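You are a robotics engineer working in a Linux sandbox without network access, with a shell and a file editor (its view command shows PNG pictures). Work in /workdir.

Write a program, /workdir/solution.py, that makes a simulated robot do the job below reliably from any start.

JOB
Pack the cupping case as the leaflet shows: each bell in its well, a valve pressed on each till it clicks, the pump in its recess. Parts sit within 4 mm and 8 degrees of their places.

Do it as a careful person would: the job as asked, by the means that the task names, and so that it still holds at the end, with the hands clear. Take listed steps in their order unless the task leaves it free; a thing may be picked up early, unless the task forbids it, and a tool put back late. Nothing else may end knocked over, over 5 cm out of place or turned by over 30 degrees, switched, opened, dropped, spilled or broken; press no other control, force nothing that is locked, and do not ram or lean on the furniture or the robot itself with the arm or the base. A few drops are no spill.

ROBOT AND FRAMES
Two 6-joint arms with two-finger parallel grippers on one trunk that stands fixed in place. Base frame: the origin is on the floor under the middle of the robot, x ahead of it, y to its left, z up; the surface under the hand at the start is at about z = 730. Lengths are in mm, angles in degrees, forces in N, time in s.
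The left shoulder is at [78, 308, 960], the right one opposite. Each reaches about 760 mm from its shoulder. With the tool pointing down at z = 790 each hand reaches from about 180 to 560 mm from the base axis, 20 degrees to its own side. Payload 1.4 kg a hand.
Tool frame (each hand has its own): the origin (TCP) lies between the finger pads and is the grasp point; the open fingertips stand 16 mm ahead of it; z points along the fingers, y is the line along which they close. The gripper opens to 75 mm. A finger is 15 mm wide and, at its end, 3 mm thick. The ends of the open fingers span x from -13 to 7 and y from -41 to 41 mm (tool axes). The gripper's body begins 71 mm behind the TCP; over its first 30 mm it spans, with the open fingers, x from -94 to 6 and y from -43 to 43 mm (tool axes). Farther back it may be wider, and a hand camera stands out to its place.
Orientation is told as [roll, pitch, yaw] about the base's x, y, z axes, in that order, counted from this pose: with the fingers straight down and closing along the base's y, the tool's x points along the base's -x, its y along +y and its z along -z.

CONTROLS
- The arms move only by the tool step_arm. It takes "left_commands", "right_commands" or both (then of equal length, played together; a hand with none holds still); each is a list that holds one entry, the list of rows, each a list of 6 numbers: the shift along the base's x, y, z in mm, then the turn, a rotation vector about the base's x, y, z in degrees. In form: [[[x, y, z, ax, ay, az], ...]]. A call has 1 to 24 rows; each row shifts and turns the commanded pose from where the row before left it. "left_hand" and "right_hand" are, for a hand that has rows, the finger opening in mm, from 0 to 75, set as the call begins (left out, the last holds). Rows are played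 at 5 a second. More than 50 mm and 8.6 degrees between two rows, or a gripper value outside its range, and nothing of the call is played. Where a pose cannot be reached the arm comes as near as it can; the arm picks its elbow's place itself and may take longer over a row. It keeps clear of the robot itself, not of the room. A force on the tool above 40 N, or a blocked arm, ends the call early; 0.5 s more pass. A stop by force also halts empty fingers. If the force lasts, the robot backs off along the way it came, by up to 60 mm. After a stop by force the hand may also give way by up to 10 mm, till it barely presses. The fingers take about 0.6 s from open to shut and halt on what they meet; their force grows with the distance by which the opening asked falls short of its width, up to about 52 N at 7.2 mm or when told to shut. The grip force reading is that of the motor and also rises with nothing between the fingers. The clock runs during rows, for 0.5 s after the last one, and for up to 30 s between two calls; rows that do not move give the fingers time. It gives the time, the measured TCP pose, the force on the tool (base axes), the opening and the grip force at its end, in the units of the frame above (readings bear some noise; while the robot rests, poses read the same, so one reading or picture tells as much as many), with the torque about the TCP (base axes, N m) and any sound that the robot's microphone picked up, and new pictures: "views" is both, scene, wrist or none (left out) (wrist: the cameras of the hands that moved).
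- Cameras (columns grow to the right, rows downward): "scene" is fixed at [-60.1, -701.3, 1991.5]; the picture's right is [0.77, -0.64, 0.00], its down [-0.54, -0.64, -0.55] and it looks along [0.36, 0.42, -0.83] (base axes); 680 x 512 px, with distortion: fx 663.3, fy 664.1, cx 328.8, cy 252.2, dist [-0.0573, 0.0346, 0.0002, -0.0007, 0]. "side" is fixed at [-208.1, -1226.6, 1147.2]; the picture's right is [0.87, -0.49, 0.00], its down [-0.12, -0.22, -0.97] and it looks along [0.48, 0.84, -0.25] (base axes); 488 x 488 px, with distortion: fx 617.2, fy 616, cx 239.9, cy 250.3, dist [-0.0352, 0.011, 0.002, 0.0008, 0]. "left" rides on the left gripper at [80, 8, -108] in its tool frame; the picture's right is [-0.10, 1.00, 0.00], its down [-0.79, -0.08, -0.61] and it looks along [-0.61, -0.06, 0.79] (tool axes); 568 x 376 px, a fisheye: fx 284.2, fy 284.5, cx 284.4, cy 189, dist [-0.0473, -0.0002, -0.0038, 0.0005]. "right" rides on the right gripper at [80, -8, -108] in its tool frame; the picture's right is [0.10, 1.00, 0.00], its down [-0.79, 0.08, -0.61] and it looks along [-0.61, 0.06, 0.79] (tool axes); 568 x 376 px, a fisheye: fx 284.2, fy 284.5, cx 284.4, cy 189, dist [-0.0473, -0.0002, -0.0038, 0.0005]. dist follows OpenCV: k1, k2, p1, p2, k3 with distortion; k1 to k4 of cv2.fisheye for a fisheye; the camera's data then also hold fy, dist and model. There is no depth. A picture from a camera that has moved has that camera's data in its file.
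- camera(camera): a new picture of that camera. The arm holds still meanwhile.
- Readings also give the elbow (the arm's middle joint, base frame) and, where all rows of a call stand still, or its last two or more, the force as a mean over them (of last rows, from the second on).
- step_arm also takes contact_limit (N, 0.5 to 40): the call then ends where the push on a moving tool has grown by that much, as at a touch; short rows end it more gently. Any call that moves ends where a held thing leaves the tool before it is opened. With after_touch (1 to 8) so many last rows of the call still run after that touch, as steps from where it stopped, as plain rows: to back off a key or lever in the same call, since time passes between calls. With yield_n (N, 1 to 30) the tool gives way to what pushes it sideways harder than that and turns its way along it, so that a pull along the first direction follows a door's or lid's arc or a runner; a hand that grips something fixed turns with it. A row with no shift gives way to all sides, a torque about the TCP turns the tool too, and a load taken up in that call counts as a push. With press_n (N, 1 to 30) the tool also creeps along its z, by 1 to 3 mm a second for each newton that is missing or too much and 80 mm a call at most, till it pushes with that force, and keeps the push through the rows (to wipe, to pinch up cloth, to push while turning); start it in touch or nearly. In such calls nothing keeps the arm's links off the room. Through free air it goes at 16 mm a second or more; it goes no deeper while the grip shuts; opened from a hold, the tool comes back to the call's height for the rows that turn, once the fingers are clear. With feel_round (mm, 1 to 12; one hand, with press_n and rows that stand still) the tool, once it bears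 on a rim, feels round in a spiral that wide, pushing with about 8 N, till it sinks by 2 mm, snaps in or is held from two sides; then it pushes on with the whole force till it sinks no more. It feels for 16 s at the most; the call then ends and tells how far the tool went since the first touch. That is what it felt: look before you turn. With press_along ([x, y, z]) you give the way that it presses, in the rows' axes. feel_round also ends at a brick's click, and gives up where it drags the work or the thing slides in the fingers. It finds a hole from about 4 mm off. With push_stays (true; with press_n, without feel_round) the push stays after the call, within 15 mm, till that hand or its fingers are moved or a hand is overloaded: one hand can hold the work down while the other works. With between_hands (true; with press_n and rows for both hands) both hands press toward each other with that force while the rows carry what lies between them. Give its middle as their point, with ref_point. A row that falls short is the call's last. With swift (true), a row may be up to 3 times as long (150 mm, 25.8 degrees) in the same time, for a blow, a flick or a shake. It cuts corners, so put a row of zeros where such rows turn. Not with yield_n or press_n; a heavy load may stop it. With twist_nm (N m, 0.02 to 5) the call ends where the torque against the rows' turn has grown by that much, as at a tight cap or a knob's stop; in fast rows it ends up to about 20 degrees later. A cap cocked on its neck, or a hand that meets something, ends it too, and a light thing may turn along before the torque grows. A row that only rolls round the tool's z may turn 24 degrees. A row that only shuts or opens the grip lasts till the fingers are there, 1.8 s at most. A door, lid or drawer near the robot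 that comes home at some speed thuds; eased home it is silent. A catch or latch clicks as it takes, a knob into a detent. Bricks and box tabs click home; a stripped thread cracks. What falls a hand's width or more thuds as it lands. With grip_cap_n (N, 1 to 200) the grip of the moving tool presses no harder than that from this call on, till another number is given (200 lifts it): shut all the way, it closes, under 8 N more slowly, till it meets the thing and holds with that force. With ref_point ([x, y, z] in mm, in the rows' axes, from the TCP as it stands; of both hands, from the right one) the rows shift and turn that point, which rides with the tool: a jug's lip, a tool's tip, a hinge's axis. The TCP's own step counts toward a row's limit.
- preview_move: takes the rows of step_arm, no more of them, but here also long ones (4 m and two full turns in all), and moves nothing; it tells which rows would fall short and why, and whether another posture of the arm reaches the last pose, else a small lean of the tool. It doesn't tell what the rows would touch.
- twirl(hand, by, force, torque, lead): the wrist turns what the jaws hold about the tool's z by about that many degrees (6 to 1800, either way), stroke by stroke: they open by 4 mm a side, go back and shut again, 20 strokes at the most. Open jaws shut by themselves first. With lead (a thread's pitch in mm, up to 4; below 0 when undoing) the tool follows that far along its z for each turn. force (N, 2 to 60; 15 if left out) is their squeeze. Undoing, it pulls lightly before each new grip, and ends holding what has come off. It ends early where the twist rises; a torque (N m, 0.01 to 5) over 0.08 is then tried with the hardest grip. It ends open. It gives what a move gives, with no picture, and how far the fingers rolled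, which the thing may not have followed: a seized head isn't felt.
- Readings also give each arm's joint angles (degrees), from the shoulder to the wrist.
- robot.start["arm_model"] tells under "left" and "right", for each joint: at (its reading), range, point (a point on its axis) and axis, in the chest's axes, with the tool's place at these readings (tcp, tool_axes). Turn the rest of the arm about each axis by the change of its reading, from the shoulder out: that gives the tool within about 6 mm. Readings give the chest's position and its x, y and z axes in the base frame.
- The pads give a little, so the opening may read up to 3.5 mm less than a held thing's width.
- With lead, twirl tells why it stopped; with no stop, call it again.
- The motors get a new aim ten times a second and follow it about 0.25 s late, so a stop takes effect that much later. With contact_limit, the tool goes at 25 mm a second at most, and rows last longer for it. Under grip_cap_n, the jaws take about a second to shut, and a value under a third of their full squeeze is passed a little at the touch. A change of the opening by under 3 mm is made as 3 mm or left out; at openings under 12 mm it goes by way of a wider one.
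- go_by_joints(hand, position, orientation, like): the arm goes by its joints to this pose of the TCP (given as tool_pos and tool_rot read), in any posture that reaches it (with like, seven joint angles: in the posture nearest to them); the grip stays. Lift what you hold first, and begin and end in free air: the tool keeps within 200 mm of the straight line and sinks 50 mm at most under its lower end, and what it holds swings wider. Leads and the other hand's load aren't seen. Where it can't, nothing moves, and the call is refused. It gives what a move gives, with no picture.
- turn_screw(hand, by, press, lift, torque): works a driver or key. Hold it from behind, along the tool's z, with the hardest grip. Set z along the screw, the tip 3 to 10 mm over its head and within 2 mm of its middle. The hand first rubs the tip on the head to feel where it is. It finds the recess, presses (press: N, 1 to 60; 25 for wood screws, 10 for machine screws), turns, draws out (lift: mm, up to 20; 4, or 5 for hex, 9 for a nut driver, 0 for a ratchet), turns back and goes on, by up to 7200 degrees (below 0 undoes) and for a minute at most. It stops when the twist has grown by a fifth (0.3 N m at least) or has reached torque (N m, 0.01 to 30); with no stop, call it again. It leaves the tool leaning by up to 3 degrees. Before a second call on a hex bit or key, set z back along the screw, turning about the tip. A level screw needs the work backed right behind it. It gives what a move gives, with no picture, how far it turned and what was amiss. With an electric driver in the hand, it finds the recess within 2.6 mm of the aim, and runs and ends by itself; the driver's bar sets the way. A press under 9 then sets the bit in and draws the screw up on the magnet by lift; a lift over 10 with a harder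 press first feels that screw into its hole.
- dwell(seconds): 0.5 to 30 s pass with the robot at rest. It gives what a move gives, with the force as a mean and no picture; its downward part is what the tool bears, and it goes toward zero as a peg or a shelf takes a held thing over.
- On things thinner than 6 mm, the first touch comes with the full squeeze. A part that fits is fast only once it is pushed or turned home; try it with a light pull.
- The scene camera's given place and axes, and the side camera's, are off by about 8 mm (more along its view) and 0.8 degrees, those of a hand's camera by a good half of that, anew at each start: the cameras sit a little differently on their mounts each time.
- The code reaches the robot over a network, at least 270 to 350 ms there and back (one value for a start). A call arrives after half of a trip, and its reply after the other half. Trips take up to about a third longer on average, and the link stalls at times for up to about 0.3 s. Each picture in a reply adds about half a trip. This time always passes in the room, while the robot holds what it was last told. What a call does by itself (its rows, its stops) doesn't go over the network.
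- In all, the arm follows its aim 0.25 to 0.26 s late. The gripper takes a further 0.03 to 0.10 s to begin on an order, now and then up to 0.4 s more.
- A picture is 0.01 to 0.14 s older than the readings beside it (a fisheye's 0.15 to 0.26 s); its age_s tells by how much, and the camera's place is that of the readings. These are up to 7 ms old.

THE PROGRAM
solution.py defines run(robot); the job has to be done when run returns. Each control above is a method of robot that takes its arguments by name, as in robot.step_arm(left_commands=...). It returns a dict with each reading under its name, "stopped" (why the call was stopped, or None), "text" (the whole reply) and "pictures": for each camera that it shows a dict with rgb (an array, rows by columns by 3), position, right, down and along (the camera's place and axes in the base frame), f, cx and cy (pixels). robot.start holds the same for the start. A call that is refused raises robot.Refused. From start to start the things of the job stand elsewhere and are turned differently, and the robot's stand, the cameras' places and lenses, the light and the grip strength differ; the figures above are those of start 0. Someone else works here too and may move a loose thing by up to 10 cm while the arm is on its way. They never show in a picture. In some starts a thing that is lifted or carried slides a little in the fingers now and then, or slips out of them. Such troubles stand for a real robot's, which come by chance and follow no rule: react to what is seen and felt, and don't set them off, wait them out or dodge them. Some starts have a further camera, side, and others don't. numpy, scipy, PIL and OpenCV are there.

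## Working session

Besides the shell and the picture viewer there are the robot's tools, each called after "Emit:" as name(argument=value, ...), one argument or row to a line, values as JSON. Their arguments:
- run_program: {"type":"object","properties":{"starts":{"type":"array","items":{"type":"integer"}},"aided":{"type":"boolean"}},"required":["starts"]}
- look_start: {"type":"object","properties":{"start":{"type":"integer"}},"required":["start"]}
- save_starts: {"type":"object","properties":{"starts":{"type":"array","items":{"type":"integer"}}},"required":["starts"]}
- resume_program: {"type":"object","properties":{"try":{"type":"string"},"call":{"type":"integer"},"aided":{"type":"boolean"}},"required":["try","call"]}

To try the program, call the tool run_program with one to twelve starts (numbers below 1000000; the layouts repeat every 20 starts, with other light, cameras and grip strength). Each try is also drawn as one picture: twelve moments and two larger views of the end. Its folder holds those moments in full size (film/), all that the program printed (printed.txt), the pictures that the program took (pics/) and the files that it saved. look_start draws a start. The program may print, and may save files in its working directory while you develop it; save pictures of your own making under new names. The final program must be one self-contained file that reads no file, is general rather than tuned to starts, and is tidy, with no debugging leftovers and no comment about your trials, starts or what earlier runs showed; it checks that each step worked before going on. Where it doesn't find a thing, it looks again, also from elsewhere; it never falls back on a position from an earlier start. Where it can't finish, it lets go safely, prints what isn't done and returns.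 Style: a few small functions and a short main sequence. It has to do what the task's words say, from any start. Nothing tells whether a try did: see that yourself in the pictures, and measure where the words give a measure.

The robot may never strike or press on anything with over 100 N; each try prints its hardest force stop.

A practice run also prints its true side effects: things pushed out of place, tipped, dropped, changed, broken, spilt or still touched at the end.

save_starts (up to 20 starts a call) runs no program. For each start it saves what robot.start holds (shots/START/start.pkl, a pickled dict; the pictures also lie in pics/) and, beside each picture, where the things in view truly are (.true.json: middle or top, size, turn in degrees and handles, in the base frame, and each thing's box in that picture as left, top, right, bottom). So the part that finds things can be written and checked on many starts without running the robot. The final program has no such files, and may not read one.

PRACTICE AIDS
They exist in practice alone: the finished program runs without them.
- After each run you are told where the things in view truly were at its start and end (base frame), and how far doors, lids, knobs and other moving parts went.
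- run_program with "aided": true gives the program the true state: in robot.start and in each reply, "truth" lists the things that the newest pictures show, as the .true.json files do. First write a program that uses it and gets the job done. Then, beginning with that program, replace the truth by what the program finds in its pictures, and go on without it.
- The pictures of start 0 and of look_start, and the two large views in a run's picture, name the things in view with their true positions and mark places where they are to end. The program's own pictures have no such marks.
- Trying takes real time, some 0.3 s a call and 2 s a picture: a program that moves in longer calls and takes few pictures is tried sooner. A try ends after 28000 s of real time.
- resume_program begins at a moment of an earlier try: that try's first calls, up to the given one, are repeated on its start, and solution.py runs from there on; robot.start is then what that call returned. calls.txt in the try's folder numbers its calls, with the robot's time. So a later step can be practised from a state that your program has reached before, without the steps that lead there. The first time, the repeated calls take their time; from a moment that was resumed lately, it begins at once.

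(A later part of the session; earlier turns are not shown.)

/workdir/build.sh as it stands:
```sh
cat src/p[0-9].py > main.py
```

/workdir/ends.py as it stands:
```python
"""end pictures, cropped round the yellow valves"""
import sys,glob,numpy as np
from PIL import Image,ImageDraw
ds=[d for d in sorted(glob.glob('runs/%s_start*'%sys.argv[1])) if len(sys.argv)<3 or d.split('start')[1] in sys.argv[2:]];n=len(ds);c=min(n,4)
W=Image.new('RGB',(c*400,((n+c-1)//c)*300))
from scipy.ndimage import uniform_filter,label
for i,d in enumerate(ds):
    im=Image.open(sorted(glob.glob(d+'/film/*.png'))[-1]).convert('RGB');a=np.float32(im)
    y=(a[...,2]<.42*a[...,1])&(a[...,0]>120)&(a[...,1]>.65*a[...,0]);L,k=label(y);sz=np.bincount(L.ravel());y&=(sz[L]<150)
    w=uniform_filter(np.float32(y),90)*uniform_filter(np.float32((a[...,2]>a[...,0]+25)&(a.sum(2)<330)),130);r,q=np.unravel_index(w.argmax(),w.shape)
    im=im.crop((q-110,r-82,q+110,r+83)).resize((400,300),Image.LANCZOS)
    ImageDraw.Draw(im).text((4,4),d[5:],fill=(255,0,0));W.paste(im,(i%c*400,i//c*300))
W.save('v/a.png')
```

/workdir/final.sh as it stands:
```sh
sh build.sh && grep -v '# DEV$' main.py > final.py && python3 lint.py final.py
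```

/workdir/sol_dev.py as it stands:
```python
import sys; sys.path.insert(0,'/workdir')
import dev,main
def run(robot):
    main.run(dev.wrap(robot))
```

View /workdir/v/a.png

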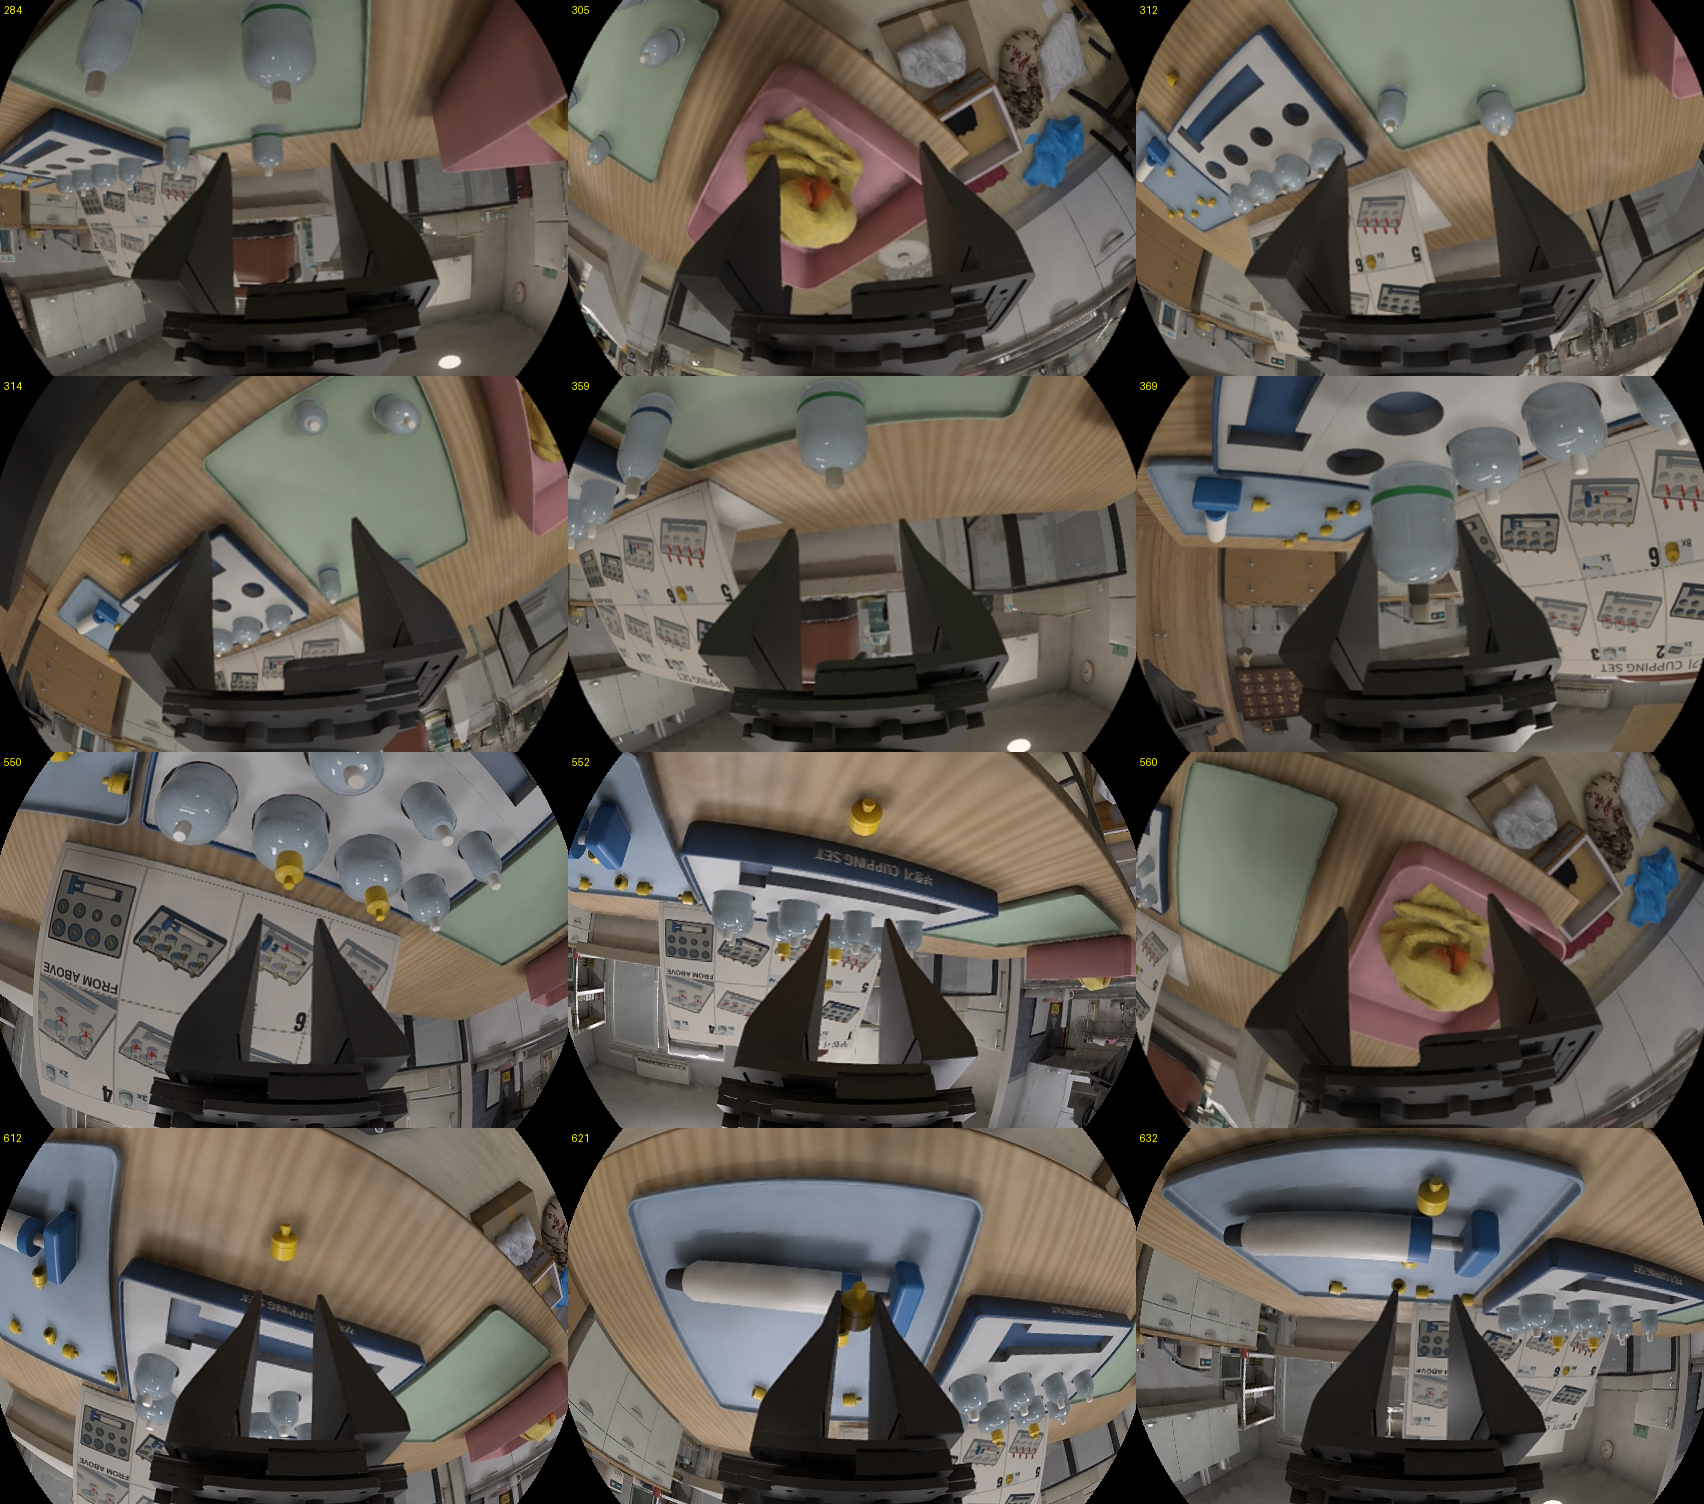

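```bash
cd /workdir && sh final.sh && cp final.py final_v2.py && cp sol_dev.py solution.py
```

```text
1377 lines
```

Emit:
run_program(
  starts=[119,121,123,128,120,124,129,130,131,133,135,136],
  aided=true,
)

```text
start 119: the program ran to its end; ended at 1598 s after 947 calls; force stops 0; side effects: none; picture: runs/024_start119/film.png
truly, at the start (base frame, mm): cupping case middle [530.0, 0.0, 744.0], turned -90.0 degrees; medium cupping bell middle [520.0, 285.0, 766.0], turned -20.0 degrees; large cupping bell middle [415.0, 291.0, 766.0], turned 171.0 degrees; large cupping bell middle [597.0, 378.0, 766.0], turned -62.0 degrees; large cupping bell middle [492.0, 482.0, 762.0], turned -95.0 degrees; small cupping bell middle [619.0, 213.0, 766.0], turned -39.0 degrees; small cupping bell middle [506.0, 215.0, 766.0], turned 69.0 degrees; medium cupping bell middle [638.0, 277.0, 766.0], turned -95.0 degrees; medium cupping bell middle [500.0, 391.0, 766.0], turned 0.0 degrees; hand pump middle [484.0, -290.0, 750.0], turned -5.0 degrees; cup valve middle [354.0, -106.0, 738.0], turned -4.0 degrees; cup valve middle [368.0, -156.0, 738.0], turned 178.0 degrees; cup valve middle [567.0, -428.0, 742.0], turned -28.0 degrees; cup valve middle [610.0, -395.0, 745.0], turned 0.0 degrees; cup valve middle [581.0, -187.0, 742.0], turned -27.0 degrees; cup valve middle [616.0, -289.0, 742.0], turned 71.0 degrees
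truly, at the end (base frame, mm): cupping case middle [532.0, 0.0, 744.0], turned -90.0 degrees; medium cupping bell middle [603.0, 105.0, 767.0], turned -42.0 degrees; large cupping bell middle [605.0, -35.0, 767.0], turned 122.0 degrees; large cupping bell middle [604.0, 36.0, 767.0], turned -104.0 degrees; large cupping bell middle [605.0, -104.0, 767.0], turned -53.0 degrees; small cupping bell middle [535.0, 35.0, 767.0], turned -59.0 degrees; small cupping bell middle [533.0, 106.0, 767.0], turned 58.0 degrees; medium cupping bell middle [535.0, -34.0, 767.0], turned -144.0 degrees; medium cupping bell middle [533.0, -105.0, 767.0], turned -63.0 degrees; hand pump middle [458.0, 1.0, 758.0], turned -90.0 degrees; cup valve middle [605.0, -35.0, 801.0], turned -138.0 degrees; cup valve middle [535.0, -34.0, 801.0], turned 81.0 degrees; cup valve middle [533.0, 106.0, 801.0], turned -146.0 degrees; cup valve middle [604.0, 36.0, 801.0], turned 69.0 degrees; cup valve middle [535.0, 35.0, 801.0], turned 115.0 degrees; cup valve middle [533.0, -105.0, 801.0], turned 72.0 degrees
a valve is not where it was
a valve is not where it was
the case is packed

start 121: the program ran to its end; ended at 1441 s after 890 calls; force stops 0; side effects: none; picture: runs/024_start121/film.png
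truly, at the start (base frame, mm): cupping case middle [484.0, -109.0, 744.0], turned -90.0 degrees; medium cupping bell middle [344.0, 145.0, 766.0], turned 90.0 degrees; large cupping bell middle [453.0, 379.0, 762.0], turned -90.0 degrees; large cupping bell middle [550.0, 291.0, 766.0], turned 0.0 degrees; large cupping bell middle [450.0, 119.0, 766.0], turned 0.0 degrees; small cupping bell middle [532.0, 106.0, 766.0], turned -92.0 degrees; small cupping bell middle [310.0, 207.0, 766.0], turned 131.0 degrees; medium cupping bell middle [586.0, 211.0, 766.0], turned 174.0 degrees; medium cupping bell middle [369.0, 282.0, 766.0], turned 85.0 degrees; hand pump middle [365.0, -406.0, 750.0], turned 86.0 degrees; cup valve middle [528.0, -374.0, 742.0], turned 96.0 degrees; cup valve middle [543.0, -341.0, 742.0], turned -173.0 degrees; cup valve middle [547.0, -456.0, 742.0], turned 148.0 degrees; cup valve middle [568.0, -286.0, 743.0], turned 178.0 degrees; cup valve middle [426.0, -362.0, 743.0], turned -95.0 degrees; cup valve middle [318.0, -146.0, 738.0], turned -162.0 degrees
truly, at the end (base frame, mm): cupping case middle [487.0, -109.0, 744.0], turned -90.0 degrees; medium cupping bell middle [560.0, -5.0, 767.0], turned 95.0 degrees; large cupping bell middle [558.0, -214.0, 767.0], turned 140.0 degrees; large cupping bell middle [558.0, -145.0, 767.0], turned -77.0 degrees; large cupping bell middle [558.0, -74.0, 767.0], turned -21.0 degrees; small cupping bell middle [490.0, -3.0, 767.0], turned -108.0 degrees; small cupping bell middle [488.0, -75.0, 767.0], turned 103.0 degrees; medium cupping bell middle [489.0, -144.0, 767.0], turned 135.0 degrees; medium cupping bell middle [488.0, -215.0, 767.0], turned 15.0 degrees; hand pump middle [413.0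, -110.0, 758.0], turned -89.0 degrees; cup valve middle [488.0, -215.0, 801.0], turned -159.0 degrees; cup valve middle [489.0, -144.0, 801.0], turned 178.0 degrees; cup valve middle [490.0, -3.0, 801.0], turned 99.0 degrees; cup valve middle [488.0, -75.0, 801.0], turned -140.0 degrees; cup valve middle [560.0, -5.0, 801.0], turned 149.0 degrees; cup valve middle [558.0, -214.0, 801.0], turned 90.0 degrees
the case is packed

start 123: the program ran to its end; ended at 1270 s after 769 calls; force stops 0; side effects: none; picture: runs/024_start123/film.png
truly, at the start (base frame, mm): cupping case middle [530.0, 50.0, 744.0], turned -90.0 degrees; medium cupping bell middle [373.0, 360.0, 766.0], turned -177.0 degrees; large cupping bell middle [400.0, 269.0, 766.0], turned 0.0 degrees; large cupping bell middle [624.0, 438.0, 766.0], turned 42.0 degrees; large cupping bell middle [500.0, 325.0, 766.0], turned -136.0 degrees; small cupping bell middle [576.0, 294.0, 766.0], turned 111.0 degrees; small cupping bell middle [462.0, 536.0, 762.0], turned 141.0 degrees; medium cupping bell middle [600.0, 355.0, 766.0], turned 0.0 degrees; medium cupping bell middle [389.0, 454.0, 766.0], turned 0.0 degrees; hand pump middle [417.0, -258.0, 750.0], turned 87.0 degrees; cup valve middle [591.0, -143.0, 742.0], turned -92.0 degrees; cup valve middle [479.0, -194.0, 742.0], turned 45.0 degrees; cup valve middle [586.0, -307.0, 742.0], turned 140.0 degrees; cup valve middle [613.0, -345.0, 745.0], turned 1.0 degrees; cup valve middle [355.0, -209.0, 742.0], turned 143.0 degrees; cup valve middle [568.0, -189.0, 742.0], turned -57.0 degrees
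truly, at the end (base frame, mm): cupping case middle [533.0, 50.0, 744.0], turned -90.0 degrees; medium cupping bell middle [534.0, -55.0, 767.0], turned 127.0 degrees; large cupping bell middle [604.0, 85.0, 767.0], turned -20.0 degrees; large cupping bell middle [606.0, 15.0, 767.0], turned -13.0 degrees; large cupping bell middle [606.0, -54.0, 767.0], turned 160.0 degrees; small cupping bell middle [534.0, 156.0, 767.0], turned 95.0 degrees; small cupping bell middle [534.0, 86.0, 767.0], turned 28.0 degrees; medium cupping bell middle [536.0, 14.0, 767.0], turned -34.0 degrees; medium cupping bell middle [604.0, 154.0, 767.0], turned -62.0 degrees; hand pump middle [460.0, 51.0, 758.0], turned -89.0 degrees; cup valve middle [534.0, 156.0, 801.0], turned 162.0 degrees; cup valve middle [536.0, 14.0, 801.0], turned -36.0 degrees; cup valve middle [606.0, -54.0, 801.0], turned -75.0 degrees; cup valve middle [604.0, 85.0, 801.0], turned 69.0 degrees; cup valve middle [604.0, 154.0, 801.0], turned 4.0 degrees; cup valve middle [534.0, 86.0, 801.0], turned 22.0 degrees
the case is packed

start 128: the program ran to its end; ended at 1395 s after 846 calls; force stops 0; side effects: none; picture: runs/024_start128/film.png
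truly, at the start (base frame, mm): cupping case middle [538.0, -2.0, 744.0], turned -93.0 degrees; medium cupping bell middle [458.0, 386.0, 766.0], turned -159.0 degrees; large cupping bell middle [515.0, 480.0, 762.0], turned 148.0 degrees; large cupping bell middle [627.0, 378.0, 766.0], turned 161.0 degrees; large cupping bell middle [526.0, 207.0, 766.0], turned -177.0 degrees; small cupping bell middle [643.0, 203.0, 766.0], turned 142.0 degrees; small cupping bell middle [390.0, 292.0, 766.0], turned 113.0 degrees; medium cupping bell middle [620.0, 301.0, 766.0], turned 98.0 degrees; medium cupping bell middle [371.0, 378.0, 766.0], turned -73.0 degrees; hand pump middle [415.0, -306.0, 750.0], turned 86.0 degrees; cup valve middle [559.0, -288.0, 742.0], turned 87.0 degrees; cup valve middle [609.0, -247.0, 742.0], turned 2.0 degrees; cup valve middle [586.0, -325.0, 742.0], turned -149.0 degrees; cup valve middle [593.0, -366.0, 742.0], turned -148.0 degrees; cup valve middle [359.0, -108.0, 738.0], turned -90.0 degrees; cup valve middle [553.0, -253.0, 742.0], turned 18.0 degrees
truly, at the end (base frame, mm): cupping case middle [544.0, -4.0, 744.0], turned -93.0 degrees; medium cupping bell middle [544.0, -39.0, 767.0], turned 156.0 degrees; large cupping bell middle [611.0, -112.0, 767.0], turned 34.0 degrees; large cupping bell middle [614.0, -43.0, 767.0], turned 131.0 degrees; large cupping bell middle [617.0, 27.0, 767.0], turned 168.0 degrees; small cupping bell middle [549.0, 29.0, 767.0], turned 117.0 degrees; small cupping bell middle [550.0, 101.0, 767.0], turned 92.0 degrees; medium cupping bell middle [539.0, -110.0, 767.0], turned 46.0 degrees; medium cupping bell middle [621.0, 95.0, 767.0], turned -103.0 degrees; hand pump middle [470.0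, 1.0, 758.0], turned -93.0 degrees; cup valve middle [544.0, -39.0, 801.0], turned 76.0 degrees; cup valve middle [550.0, 101.0, 801.0], turned -131.0 degrees; cup valve middle [614.0, -43.0, 801.0], turned 126.0 degrees; cup valve middle [617.0, 27.0, 801.0], turned 163.0 degrees; cup valve middle [621.0, 95.0, 801.0], turned 145.0 degrees; cup valve middle [539.0, -110.0, 801.0], turned -171.0 degrees
the case is packed

start 120: the program ran to its end; ended at 1191 s after 748 calls; force stops 0; side effects: none; picture: runs/024_start120/film.png
truly, at the start (base frame, mm): cupping case middle [480.0, -100.0, 744.0], turned -90.0 degrees; medium cupping bell middle [480.0, 218.0, 766.0], turned -10.0 degrees; large cupping bell middle [345.0, 154.0, 766.0], turned 147.0 degrees; large cupping bell middle [550.0, 291.0, 766.0], turned 0.0 degrees; large cupping bell middle [450.0, 119.0, 766.0], turned 0.0 degrees; small cupping bell middle [548.0, 93.0, 766.0], turned -124.0 degrees; small cupping bell middle [432.0, 278.0, 766.0], turned -17.0 degrees; medium cupping bell middle [550.0, 205.0, 766.0], turned 0.0 degrees; medium cupping bell middle [412.0, 378.0, 762.0], turned -72.0 degrees; hand pump middle [376.0, -398.0, 750.0], turned 92.0 degrees; cup valve middle [551.0, -341.0, 742.0], turned -69.0 degrees; cup valve middle [442.0, -334.0, 742.0], turned -146.0 degrees; cup valve middle [521.0, -427.0, 742.0], turned -167.0 degrees; cup valve middle [562.0, -521.0, 743.0], turned 145.0 degrees; cup valve middle [311.0, -124.0, 738.0], turned 160.0 degrees; cup valve middle [512.0, -346.0, 743.0], turned -178.0 degrees
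truly, at the end (base frame, mm): cupping case middle [480.0, -100.0, 744.0], turned -90.0 degrees; medium cupping bell middle [481.0, -134.0, 767.0], turned -52.0 degrees; large cupping bell middle [552.0, -65.0, 767.0], turned 118.0 degrees; large cupping bell middle [551.0, -206.0, 767.0], turned -59.0 degrees; large cupping bell middle [551.0, -134.0, 767.0], turned -16.0 degrees; small cupping bell middle [481.0, -64.0, 767.0], turned -137.0 degrees; small cupping bell middle [483.0, 5.0, 767.0], turned -47.0 degrees; medium cupping bell middle [551.0, 6.0, 767.0], turned -14.0 degrees; medium cupping bell middle [483.0, -205.0, 767.0], turned -145.0 degrees; hand pump middle [408.0, -101.0, 758.0], turned -89.0 degrees; cup valve middle [551.0, -134.0, 801.0], turned 88.0 degrees; cup valve middle [481.0, -134.0, 801.0], turned 114.0 degrees; cup valve middle [551.0, -206.0, 801.0], turned 69.0 degrees; cup valve middle [481.0, -64.0, 801.0], turned 100.0 degrees; cup valve middle [483.0, -205.0, 801.0], turned 99.0 degrees; cup valve middle [551.0, 6.0, 801.0], turned -102.0 degrees
the case is packed

start 124: the program ran to its end; ended at 1371 s after 824 calls; force stops 0; side effects: none; picture: runs/024_start124/film.png
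truly, at the start (base frame, mm): cupping case middle [488.0, -102.0, 744.0], turned -90.0 degrees; medium cupping bell middle [358.0, 303.0, 766.0], turned -92.0 degrees; large cupping bell middle [342.0, 218.0, 766.0], turned -13.0 degrees; large cupping bell middle [550.0, 291.0, 766.0], turned 0.0 degrees; large cupping bell middle [450.0, 119.0, 766.0], turned 0.0 degrees; small cupping bell middle [534.0, 123.0, 766.0], turned -177.0 degrees; small cupping bell middle [332.0, 386.0, 762.0], turned -137.0 degrees; medium cupping bell middle [530.0, 204.0, 766.0], turned -53.0 degrees; medium cupping bell middle [418.0, 303.0, 766.0], turned -176.0 degrees; hand pump middle [365.0, -406.0, 750.0], turned 86.0 degrees; cup valve middle [531.0, -303.0, 742.0], turned 91.0 degrees; cup valve middle [462.0, -390.0, 742.0], turned 176.0 degrees; cup valve middle [525.0, -440.0, 742.0], turned 169.0 degrees; cup valve middle [560.0, -495.0, 745.0], turned 0.0 degrees; cup valve middle [401.0, -290.0, 742.0], turned -91.0 degrees; cup valve middle [284.0, -222.0, 738.0], turned -179.0 degrees
truly, at the end (base frame, mm): cupping case middle [491.0, -105.0, 744.0], turned -90.0 degrees; medium cupping bell middle [491.0, -139.0, 767.0], turned -152.0 degrees; large cupping bell middle [562.0, -141.0, 767.0], turned -48.0 degrees; large cupping bell middle [562.0, -212.0, 767.0], turned -54.0 degrees; large cupping bell middle [562.0, -71.0, 767.0], turned -19.0 degrees; small cupping bell middle [492.0, 1.0, 767.0], turned 178.0 degrees; small cupping bell middle [492.0, -69.0, 767.0], turned 130.0 degrees; medium cupping bell middle [564.0, 1.0, 767.0], turned -73.0 degrees; medium cupping bell middle [490.0, -210.0, 767.0], turned 119.0 degrees; hand pump middle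 [418.0, -103.0, 758.0], turned -90.0 degrees; cup valve middle [492.0, 1.0, 801.0], turned 82.0 degrees; cup valve middle [562.0, -141.0, 801.0], turned 59.0 degrees; cup valve middle [491.0, -139.0, 801.0], turned 68.0 degrees; cup valve middle [562.0, -71.0, 801.0], turned 39.0 degrees; cup valve middle [492.0, -69.0, 801.0], turned 112.0 degrees; cup valve middle [490.0, -210.0, 801.0], turned 72.0 degrees
a medium bell is not where it was
the case is packed

start 129: the program ran to its end; ended at 1194 s after 793 calls; force stops 0; side effects: none; picture: runs/024_start129/film.png
truly, at the start (base frame, mm): cupping case middle [389.0, -7.0, 744.0], turned -177.0 degrees; medium cupping bell middle [256.0, 469.0, 762.0], turned -61.0 degrees; large cupping bell middle [294.0, 278.0, 766.0], turned 114.0 degrees; large cupping bell middle [500.0, 391.0, 766.0], turned 0.0 degrees; large cupping bell middle [273.0, 366.0, 766.0], turned 98.0 degrees; small cupping bell middle [535.0, 204.0, 766.0], turned -8.0 degrees; small cupping bell middle [347.0, 388.0, 766.0], turned 7.0 degrees; medium cupping bell middle [500.0, 305.0, 766.0], turned 0.0 degrees; medium cupping bell middle [434.0, 201.0, 766.0], turned 111.0 degrees; hand pump middle [315.0, -306.0, 750.0], turned 86.0 degrees; cup valve middle [332.0, -155.0, 738.0], turned 176.0 degrees; cup valve middle [388.0, -219.0, 742.0], turned -116.0 degrees; cup valve middle [492.0, -361.0, 742.0], turned -38.0 degrees; cup valve middle [510.0, -395.0, 745.0], turned 0.0 degrees; cup valve middle [471.0, -189.0, 742.0], turned -16.0 degrees; cup valve middle [254.0, -215.0, 742.0], turned 51.0 degrees
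truly, at the end (base frame, mm): cupping case middle [389.0, -7.0, 744.0], turned -177.0 degrees; medium cupping bell middle [285.0, -15.0, 767.0], turned -88.0 degrees; large cupping bell middle [356.0, -80.0, 767.0], turned 115.0 degrees; large cupping bell middle [427.0, -79.0, 767.0], turned -58.0 degrees; large cupping bell middle [286.0, -85.0, 767.0], turned -14.0 degrees; small cupping bell middle [423.0, -7.0, 767.0], turned -41.0 degrees; small cupping bell middle [493.0, -4.0, 767.0], turned -42.0 degrees; medium cupping bell middle [353.0, -10.0, 767.0], turned -29.0 degrees; medium cupping bell middle [495.0, -73.0, 767.0], turned 80.0 degrees; hand pump middle [386.0, 66.0, 758.0], turned -176.0 degrees; cup valve middle [493.0, -4.0, 801.0], turned -138.0 degrees; cup valve middle [495.0, -73.0, 801.0], turned 74.0 degrees; cup valve middle [353.0, -10.0, 801.0], turned -124.0 degrees; cup valve middle [427.0, -79.0, 801.0], turned 45.0 degrees; cup valve middle [285.0, -15.0, 801.0], turned -114.0 degrees; cup valve middle [423.0, -7.0, 801.0], turned -83.0 degrees
the case is packed

start 130: the program ran to its end; ended at 1423 s after 831 calls; force stops 0; side effects: none; picture: runs/024_start130/film.png
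truly, at the start (base frame, mm): cupping case middle [480.0, -3.0, 744.0], turned -88.0 degrees; medium cupping bell middle [479.0, 295.0, 766.0], turned 95.0 degrees; large cupping bell middle [319.0, 236.0, 766.0], turned 131.0 degrees; large cupping bell middle [522.0, 387.0, 766.0], turned 161.0 degrees; large cupping bell middle [450.0, 219.0, 766.0], turned 0.0 degrees; small cupping bell middle [540.0, 242.0, 766.0], turned -94.0 degrees; small cupping bell middle [347.0, 360.0, 766.0], turned 90.0 degrees; medium cupping bell middle [550.0, 305.0, 766.0], turned 0.0 degrees; medium cupping bell middle [423.0, 488.0, 762.0], turned -18.0 degrees; hand pump middle [365.0, -306.0, 750.0], turned 86.0 degrees; cup valve middle [555.0, -289.0, 743.0], turned 115.0 degrees; cup valve middle [437.0, -264.0, 742.0], turned 158.0 degrees; cup valve middle [563.0, -423.0, 743.0], turned -161.0 degrees; cup valve middle [537.0, -381.0, 743.0], turned 116.0 degrees; cup valve middle [447.0, -190.0, 743.0], turned 145.0 degrees; cup valve middle [315.0, -218.0, 742.0], turned 13.0 degrees
truly, at the end (base frame, mm): cupping case middle [480.0, -3.0, 744.0], turned -88.0 degrees; medium cupping bell middle [483.0, -39.0, 767.0], turned 56.0 degrees; large cupping bell middle [554.0, -35.0, 767.0], turned 105.0 degrees; large cupping bell middle [558.0, -104.0, 767.0], turned 101.0 degrees; large cupping bell middle [551.0, 35.0, 767.0], turned -14.0 degrees; small cupping bell middle [480.0, 32.0, 767.0], turned -123.0 degrees; small cupping bell middle [477.0, 101.0, 767.0], turned 52.0 degrees; medium cupping bell middle [549.0, 104.0, 767.0], turned -27.0 degrees; medium cupping bell middle [486.0, -108.0, 767.0], turned -157.0 degrees; hand pump middle [407.0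, -6.0, 758.0], turned -87.0 degrees; cup valve middle [554.0, -35.0, 801.0], turned 104.0 degrees; cup valve middle [483.0, -39.0, 801.0], turned 8.0 degrees; cup valve middle [480.0, 32.0, 801.0], turned 122.0 degrees; cup valve middle [558.0, -104.0, 801.0], turned 90.0 degrees; cup valve middle [477.0, 101.0, 801.0], turned 156.0 degrees; cup valve middle [486.0, -108.0, 801.0], turned -18.0 degrees
a small bell does not seem to sit in its place
a valve is not where it was
the case is packed

start 131: the program ran to its end; ended at 1274 s after 781 calls; force stops 0; side effects: none; picture: runs/024_start131/film.png
truly, at the start (base frame, mm): cupping case middle [447.0, 46.0, 744.0], turned -91.0 degrees; medium cupping bell middle [400.0, 410.0, 766.0], turned 77.0 degrees; large cupping bell middle [396.0, 287.0, 766.0], turned 172.0 degrees; large cupping bell middle [500.0, 441.0, 766.0], turned 0.0 degrees; large cupping bell middle [297.0, 360.0, 766.0], turned 25.0 degrees; small cupping bell middle [474.0, 336.0, 766.0], turned 7.0 degrees; small cupping bell middle [360.0, 528.0, 762.0], turned -13.0 degrees; medium cupping bell middle [535.0, 376.0, 766.0], turned 78.0 degrees; medium cupping bell middle [442.0, 520.0, 762.0], turned 51.0 degrees; hand pump middle [272.0, -194.0, 750.0], turned 93.0 degrees; cup valve middle [247.0, -36.0, 738.0], turned 79.0 degrees; cup valve middle [473.0, -161.0, 742.0], turned -99.0 degrees; cup valve middle [487.0, -270.0, 742.0], turned -94.0 degrees; cup valve middle [486.0, -313.0, 742.0], turned 139.0 degrees; cup valve middle [244.0, 10.0, 738.0], turned 126.0 degrees; cup valve middle [390.0, -234.0, 742.0], turned 59.0 degrees
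truly, at the end (base frame, mm): cupping case middle [448.0, 46.0, 744.0], turned -91.0 degrees; medium cupping bell middle [522.0, 149.0, 767.0], turned 35.0 degrees; large cupping bell middle [520.0, 80.0, 767.0], turned 167.0 degrees; large cupping bell middle [521.0, 9.0, 767.0], turned -20.0 degrees; large cupping bell middle [518.0, -61.0, 767.0], turned -87.0 degrees; small cupping bell middle [452.0, 151.0, 767.0], turned -13.0 degrees; small cupping bell middle [450.0, 80.0, 767.0], turned 14.0 degrees; medium cupping bell middle [449.0, 10.0, 767.0], turned 39.0 degrees; medium cupping bell middle [448.0, -59.0, 767.0], turned -50.0 degrees; hand pump middle [375.0, 46.0, 758.0], turned -91.0 degrees; cup valve middle [521.0, 9.0, 801.0], turned -71.0 degrees; cup valve middle [449.0, 10.0, 801.0], turned 88.0 degrees; cup valve middle [522.0, 149.0, 801.0], turned -101.0 degrees; cup valve middle [518.0, -61.0, 801.0], turned -93.0 degrees; cup valve middle [450.0, 80.0, 801.0], turned -49.0 degrees; cup valve middle [448.0, -59.0, 801.0], turned -162.0 degrees
a large bell is not where it was
the case is packed

start 133: the program ran to its end; ended at 1347 s after 786 calls; force stops 0; side effects: none; picture: runs/024_start133/film.png
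truly, at the start (base frame, mm): cupping case middle [511.0, 122.0, 744.0], turned -85.0 degrees; medium cupping bell middle [456.0, 448.0, 766.0], turned 65.0 degrees; large cupping bell middle [368.0, 410.0, 766.0], turned 67.0 degrees; large cupping bell middle [575.0, 507.0, 766.0], turned -165.0 degrees; large cupping bell middle [452.0, 349.0, 766.0], turned 2.0 degrees; small cupping bell middle [555.0, 341.0, 766.0], turned 77.0 degrees; small cupping bell middle [328.0, 489.0, 766.0], turned -71.0 degrees; medium cupping bell middle [558.0, 410.0, 766.0], turned -1.0 degrees; medium cupping bell middle [405.0, 531.0, 766.0], turned -133.0 degrees; hand pump middle [365.0, -206.0, 750.0], turned 86.0 degrees; cup valve middle [444.0, -105.0, 742.0], turned -96.0 degrees; cup valve middle [559.0, -138.0, 742.0], turned 122.0 degrees; cup valve middle [516.0, -300.0, 742.0], turned -145.0 degrees; cup valve middle [553.0, -206.0, 742.0], turned 172.0 degrees; cup valve middle [555.0, -91.0, 742.0], turned 167.0 degrees; cup valve middle [308.0, -160.0, 742.0], turned -57.0 degrees
truly, at the end (base frame, mm): cupping case middle [510.0, 122.0, 744.0], turned -85.0 degrees; medium cupping bell middle [514.0, 88.0, 767.0], turned 20.0 degrees; large cupping bell middle [586.0, 93.0, 767.0], turned 8.0 degrees; large cupping bell middle [592.0, 25.0, 767.0], turned 103.0 degrees; large cupping bell middle [579.0, 165.0, 767.0], turned -19.0 degrees; small cupping bell middle [508.0, 157.0, 767.0], turned 66.0 degrees; small cupping bell middle [502.0, 228.0, 767.0], turned -120.0 degrees; medium cupping bell middle [523.0, 17.0, 767.0], turned -45.0 degrees; medium cupping bell middle [572.0, 233.0, 767.0], turned -179.0 degrees; hand pump middle [440.0, 118.0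, 758.0], turned -85.0 degrees; cup valve middle [592.0, 25.0, 801.0], turned -144.0 degrees; cup valve middle [523.0, 17.0, 801.0], turned 120.0 degrees; cup valve middle [586.0, 93.0, 801.0], turned -175.0 degrees; cup valve middle [572.0, 233.0, 801.0], turned 143.0 degrees; cup valve middle [502.0, 228.0, 801.0], turned 165.0 degrees; cup valve middle [508.0, 157.0, 801.0], turned 46.0 degrees
a valve is not where it was
the case is packed

start 135: the program ran to its end; ended at 1321 s after 832 calls; force stops 0; side effects: none; picture: runs/024_start135/film.png
truly, at the start (base frame, mm): cupping case middle [455.0, 89.0, 744.0], turned 8.0 degrees; medium cupping bell middle [471.0, 573.0, 762.0], turned 142.0 degrees; large cupping bell middle [302.0, 579.0, 762.0], turned -103.0 degrees; large cupping bell middle [570.0, 456.0, 766.0], turned -32.0 degrees; large cupping bell middle [318.0, 389.0, 766.0], turned 51.0 degrees; small cupping bell middle [568.0, 269.0, 766.0], turned 90.0 degrees; small cupping bell middle [350.0, 475.0, 766.0], turned -1.0 degrees; medium cupping bell middle [523.0, 358.0, 766.0], turned -46.0 degrees; medium cupping bell middle [422.0, 277.0, 766.0], turned 51.0 degrees; hand pump middle [390.0, -163.0, 750.0], turned -79.0 degrees; cup valve middle [543.0, -102.0, 742.0], turned -87.0 degrees; cup valve middle [301.0, -84.0, 742.0], turned -97.0 degrees; cup valve middle [560.0, -235.0, 745.0], turned 0.0 degrees; cup valve middle [560.0, -295.0, 745.0], turned 0.0 degrees; cup valve middle [509.0, -90.0, 742.0], turned 70.0 degrees; cup valve middle [522.0, -187.0, 742.0], turned 147.0 degrees
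truly, at the end (base frame, mm): cupping case middle [455.0, 89.0, 744.0], turned 8.0 degrees; medium cupping bell middle [558.0, 107.0, 767.0], turned 56.0 degrees; large cupping bell middle [478.0, 165.0, 767.0], turned 123.0 degrees; large cupping bell middle [547.0, 176.0, 767.0], turned -79.0 degrees; large cupping bell middle [410.0, 153.0, 767.0], turned -3.0 degrees; small cupping bell middle [419.0, 86.0, 767.0], turned 57.0 degrees; small cupping bell middle [351.0, 76.0, 767.0], turned -72.0 degrees; medium cupping bell middle [488.0, 97.0, 767.0], turned -82.0 degrees; medium cupping bell middle [339.0, 145.0, 767.0], turned 20.0 degrees; hand pump middle [464.0, 17.0, 758.0], turned 8.0 degrees; cup valve middle [488.0, 97.0, 801.0], turned -58.0 degrees; cup valve middle [419.0, 86.0, 801.0], turned -86.0 degrees; cup valve middle [410.0, 153.0, 801.0], turned 18.0 degrees; cup valve middle [478.0, 165.0, 801.0], turned 149.0 degrees; cup valve middle [351.0, 76.0, 801.0], turned -88.0 degrees; cup valve middle [339.0, 145.0, 801.0], turned -77.0 degrees
a pump does not seem to sit in its place
the case is packed

start 136: the program ran to its end; ended at 1254 s after 738 calls; force stops 0; side effects: none; picture: runs/024_start136/film.png
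truly, at the start (base frame, mm): cupping case middle [455.0, 49.0, 744.0], turned -88.0 degrees; medium cupping bell middle [362.0, 357.0, 766.0], turned -15.0 degrees; large cupping bell middle [278.0, 304.0, 766.0], turned 43.0 degrees; large cupping bell middle [525.0, 428.0, 766.0], turned 133.0 degrees; large cupping bell middle [400.0, 269.0, 766.0], turned 0.0 degrees; small cupping bell middle [486.0, 287.0, 766.0], turned -43.0 degrees; small cupping bell middle [465.0, 530.0, 762.0], turned -10.0 degrees; medium cupping bell middle [500.0, 355.0, 766.0], turned 0.0 degrees; medium cupping bell middle [309.0, 433.0, 766.0], turned 152.0 degrees; hand pump middle [315.0, -256.0, 750.0], turned 86.0 degrees; cup valve middle [419.0, -205.0, 742.0], turned 150.0 degrees; cup valve middle [476.0, -233.0, 742.0], turned 14.0 degrees; cup valve middle [479.0, -368.0, 742.0], turned 95.0 degrees; cup valve middle [505.0, -314.0, 742.0], turned -142.0 degrees; cup valve middle [511.0, -139.0, 742.0], turned 124.0 degrees; cup valve middle [257.0, -137.0, 742.0], turned 67.0 degrees
truly, at the end (base frame, mm): cupping case middle [457.0, 50.0, 744.0], turned -88.0 degrees; medium cupping bell middle [461.0, -56.0, 767.0], turned -71.0 degrees; large cupping bell middle [533.0, -53.0, 767.0], turned -71.0 degrees; large cupping bell middle [531.0, 16.0, 767.0], turned 87.0 degrees; large cupping bell middle [528.0, 87.0, 767.0], turned -21.0 degrees; small cupping bell middle [455.0, 155.0, 767.0], turned -87.0 degrees; small cupping bell middle [457.0, 86.0, 767.0], turned 20.0 degrees; medium cupping bell middle [525.0, 157.0, 767.0], turned -41.0 degrees; medium cupping bell middle [459.0, 15.0, 767.0], turned 81.0 degrees; hand pump middle [384.0, 48.0, 758.0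], turned -88.0 degrees; cup valve middle [533.0, -53.0, 801.0], turned -6.0 degrees; cup valve middle [461.0, -56.0, 801.0], turned -134.0 degrees; cup valve middle [531.0, 16.0, 801.0], turned -94.0 degrees; cup valve middle [528.0, 87.0, 801.0], turned 146.0 degrees; cup valve middle [455.0, 155.0, 801.0], turned -52.0 degrees; cup valve middle [457.0, 86.0, 801.0], turned -14.0 degrees
the case is packed
```

```bash
cd /workdir && cp final_v2.py solution.py && for d in runs/024_*; do grep -B3 MISHAP $d/trace.txt | grep -v " low " | cut -c1-150 | sed "s/^/${d#runs/024_start} /"; done; for d in runs/024_*; do echo -n "${d#runs/024_start}: blocked $(grep -c BLOCKED $d/trace.txt) "; done; python3 ends.py 024
```

```text
119 #406 SNAP 
119 #406 plan 17.0 0.0 28.58 
119 #408 pick valve right False [ 543.1 -403.5  743.2] 0 0.0 [0. 0. 0. 0.] [o088]
119 #411 MISHAP a valve is not where it was 
119 --
119 #677   down [-0.  -1.  -0.1] -0.51 F[0.1, 0.8, 3.4] 
119 #679 plan 17.0 0.0 15.45 
119 #681 pick valve right False [ 420.4 -361.3  742.5] 20 0.24 [ 3.   3.5  0.  -3.2] [o121]
119 #684 MISHAP a valve is not where it was 
124 #172 SNAP 
124 #172 plan 43.0 0.0 6.87 
124 #174 pick medium bell left True [418.3 293.9 763.1] 59 0.32 [ 2.5  0.2 -1.  10.4] [o065]
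124 #177 MISHAP a medium bell is not where it was 
130 #238   case (194, 0.97) [-0.5 -0.8 -0.2  0.  -0.1 -0.1] [o071]
130 #238   packed 14 0.5 [-1.1  1.1 -0.3] [o072]
130 #241 MISHAP a small bell does not seem to sit in its place 
130 --
130 #389 SNAP 
130 #389 plan 17.0 0.0 18.8 
130 #391 pick valve right False [ 445.6 -271.4  742. ] 0 0.0 [0. 0. 0. 0.] [o106]
130 #394 MISHAP a valve is not where it was 
131 #54 SNAP 
131 #54 plan 53.0 0.0 3.32 
131 #56 pick large bell left True [405.9 286.3 764.1] 8 0.04 [-1.2  1.9 -0.  -1. ] [o036]
131 #59 MISHAP a large bell is not where it was 
133 #295   down [ 0.2 -0.2  1. ] 0.68 F[-0.5, -3.7, 2.6] 
133 #297 plan 17.0 0.0 9.42 
133 #300 pick valve left True [338.1   0.8 739. ] 0 0.0 [0. 0. 0. 0.] [o065]
133 #303 MISHAP a valve is not where it was 
135 #779   case (56, 0.85) [ 1.5 -0.3  0.8 -0.  -0.1 -0.1] [o164]
135 #779   packed 33 0.45 [-1.4 -0.4 -0.4] [o165]
135 #782 MISHAP a pump does not seem to sit in its place 
119: blocked 0 120: blocked 0 121: blocked 7 123: blocked 2 124: blocked 0 128: blocked 3 129: blocked 7 130: blocked 0 131: blocked 2 133: blocked 0 135: blocked 11 136: blocked 1 
```

View /workdir/v/a.png

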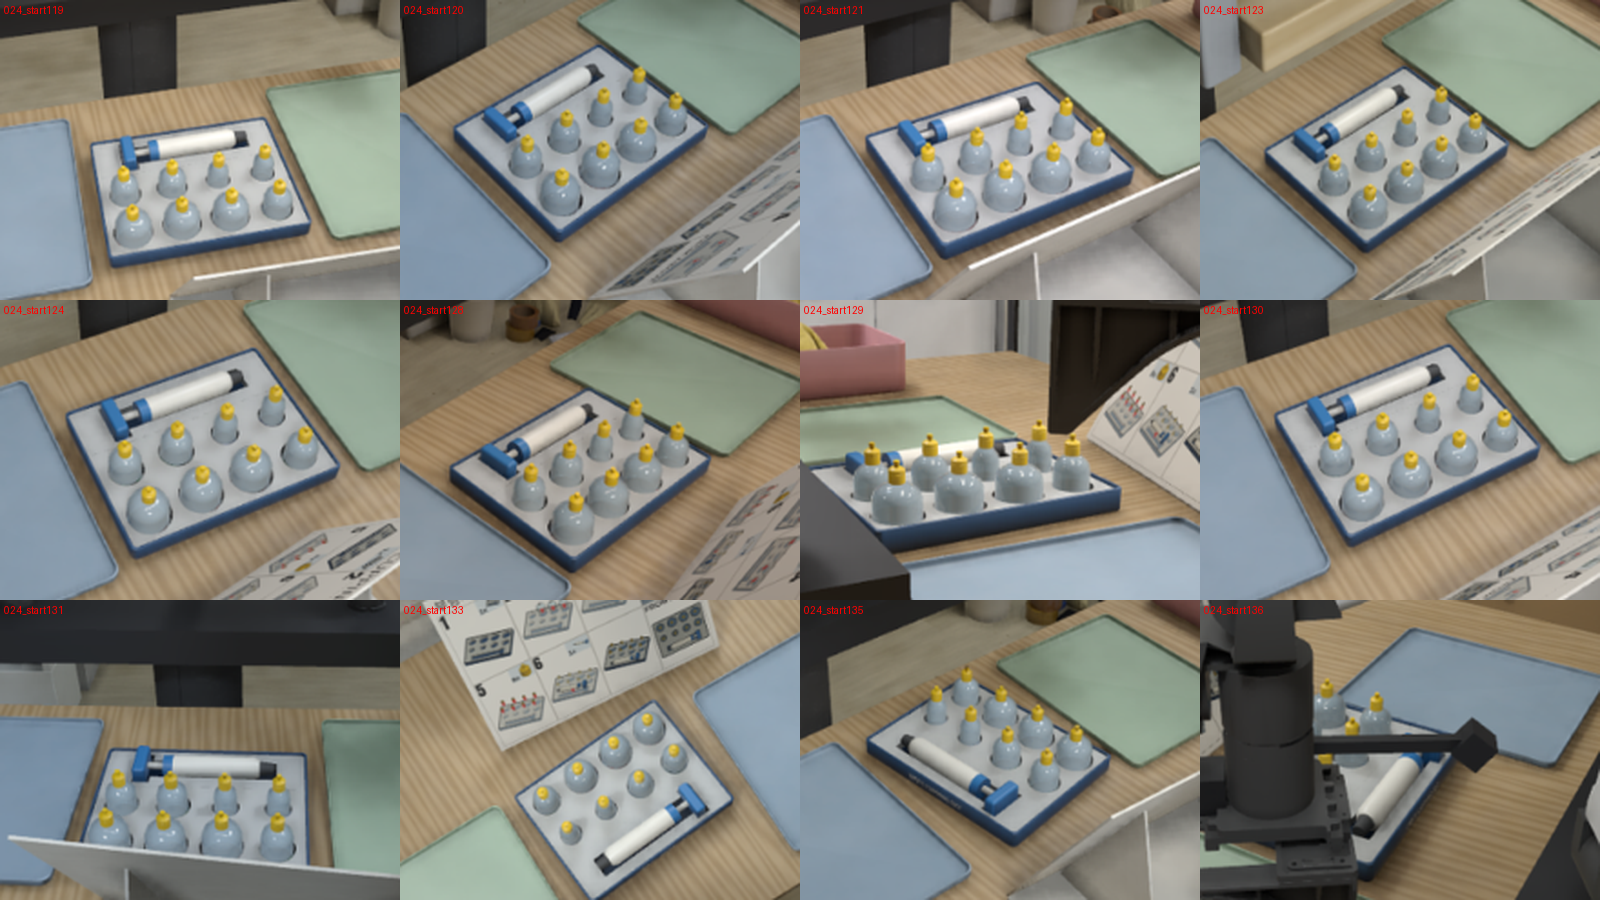

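```bash
cd /workdir && cmp solution.py final.py && python3 lint.py solution.py && grep -n -i -E "trial|start [0-9]|earlier|debug|todo|open\(|pickle|import (dev|main|os|sys)|sleep" solution.py; tail -14 solution.py
```

```text
1377 lines
            wait(table, arm)


def run(robot):
    arms, table = [Arm(robot, side) for side in ('left', 'right')], Table()
    for attempt in range(20):
        try:
            survey(table, arms, attempt)
            if not table.empty:
                return print('the case is packed')
            pack(table, arms)
        except TROUBLES as trouble:
            print(trouble)
    print('not packed:', ', '.join(seat.kind.name for seat in table.empty))
```

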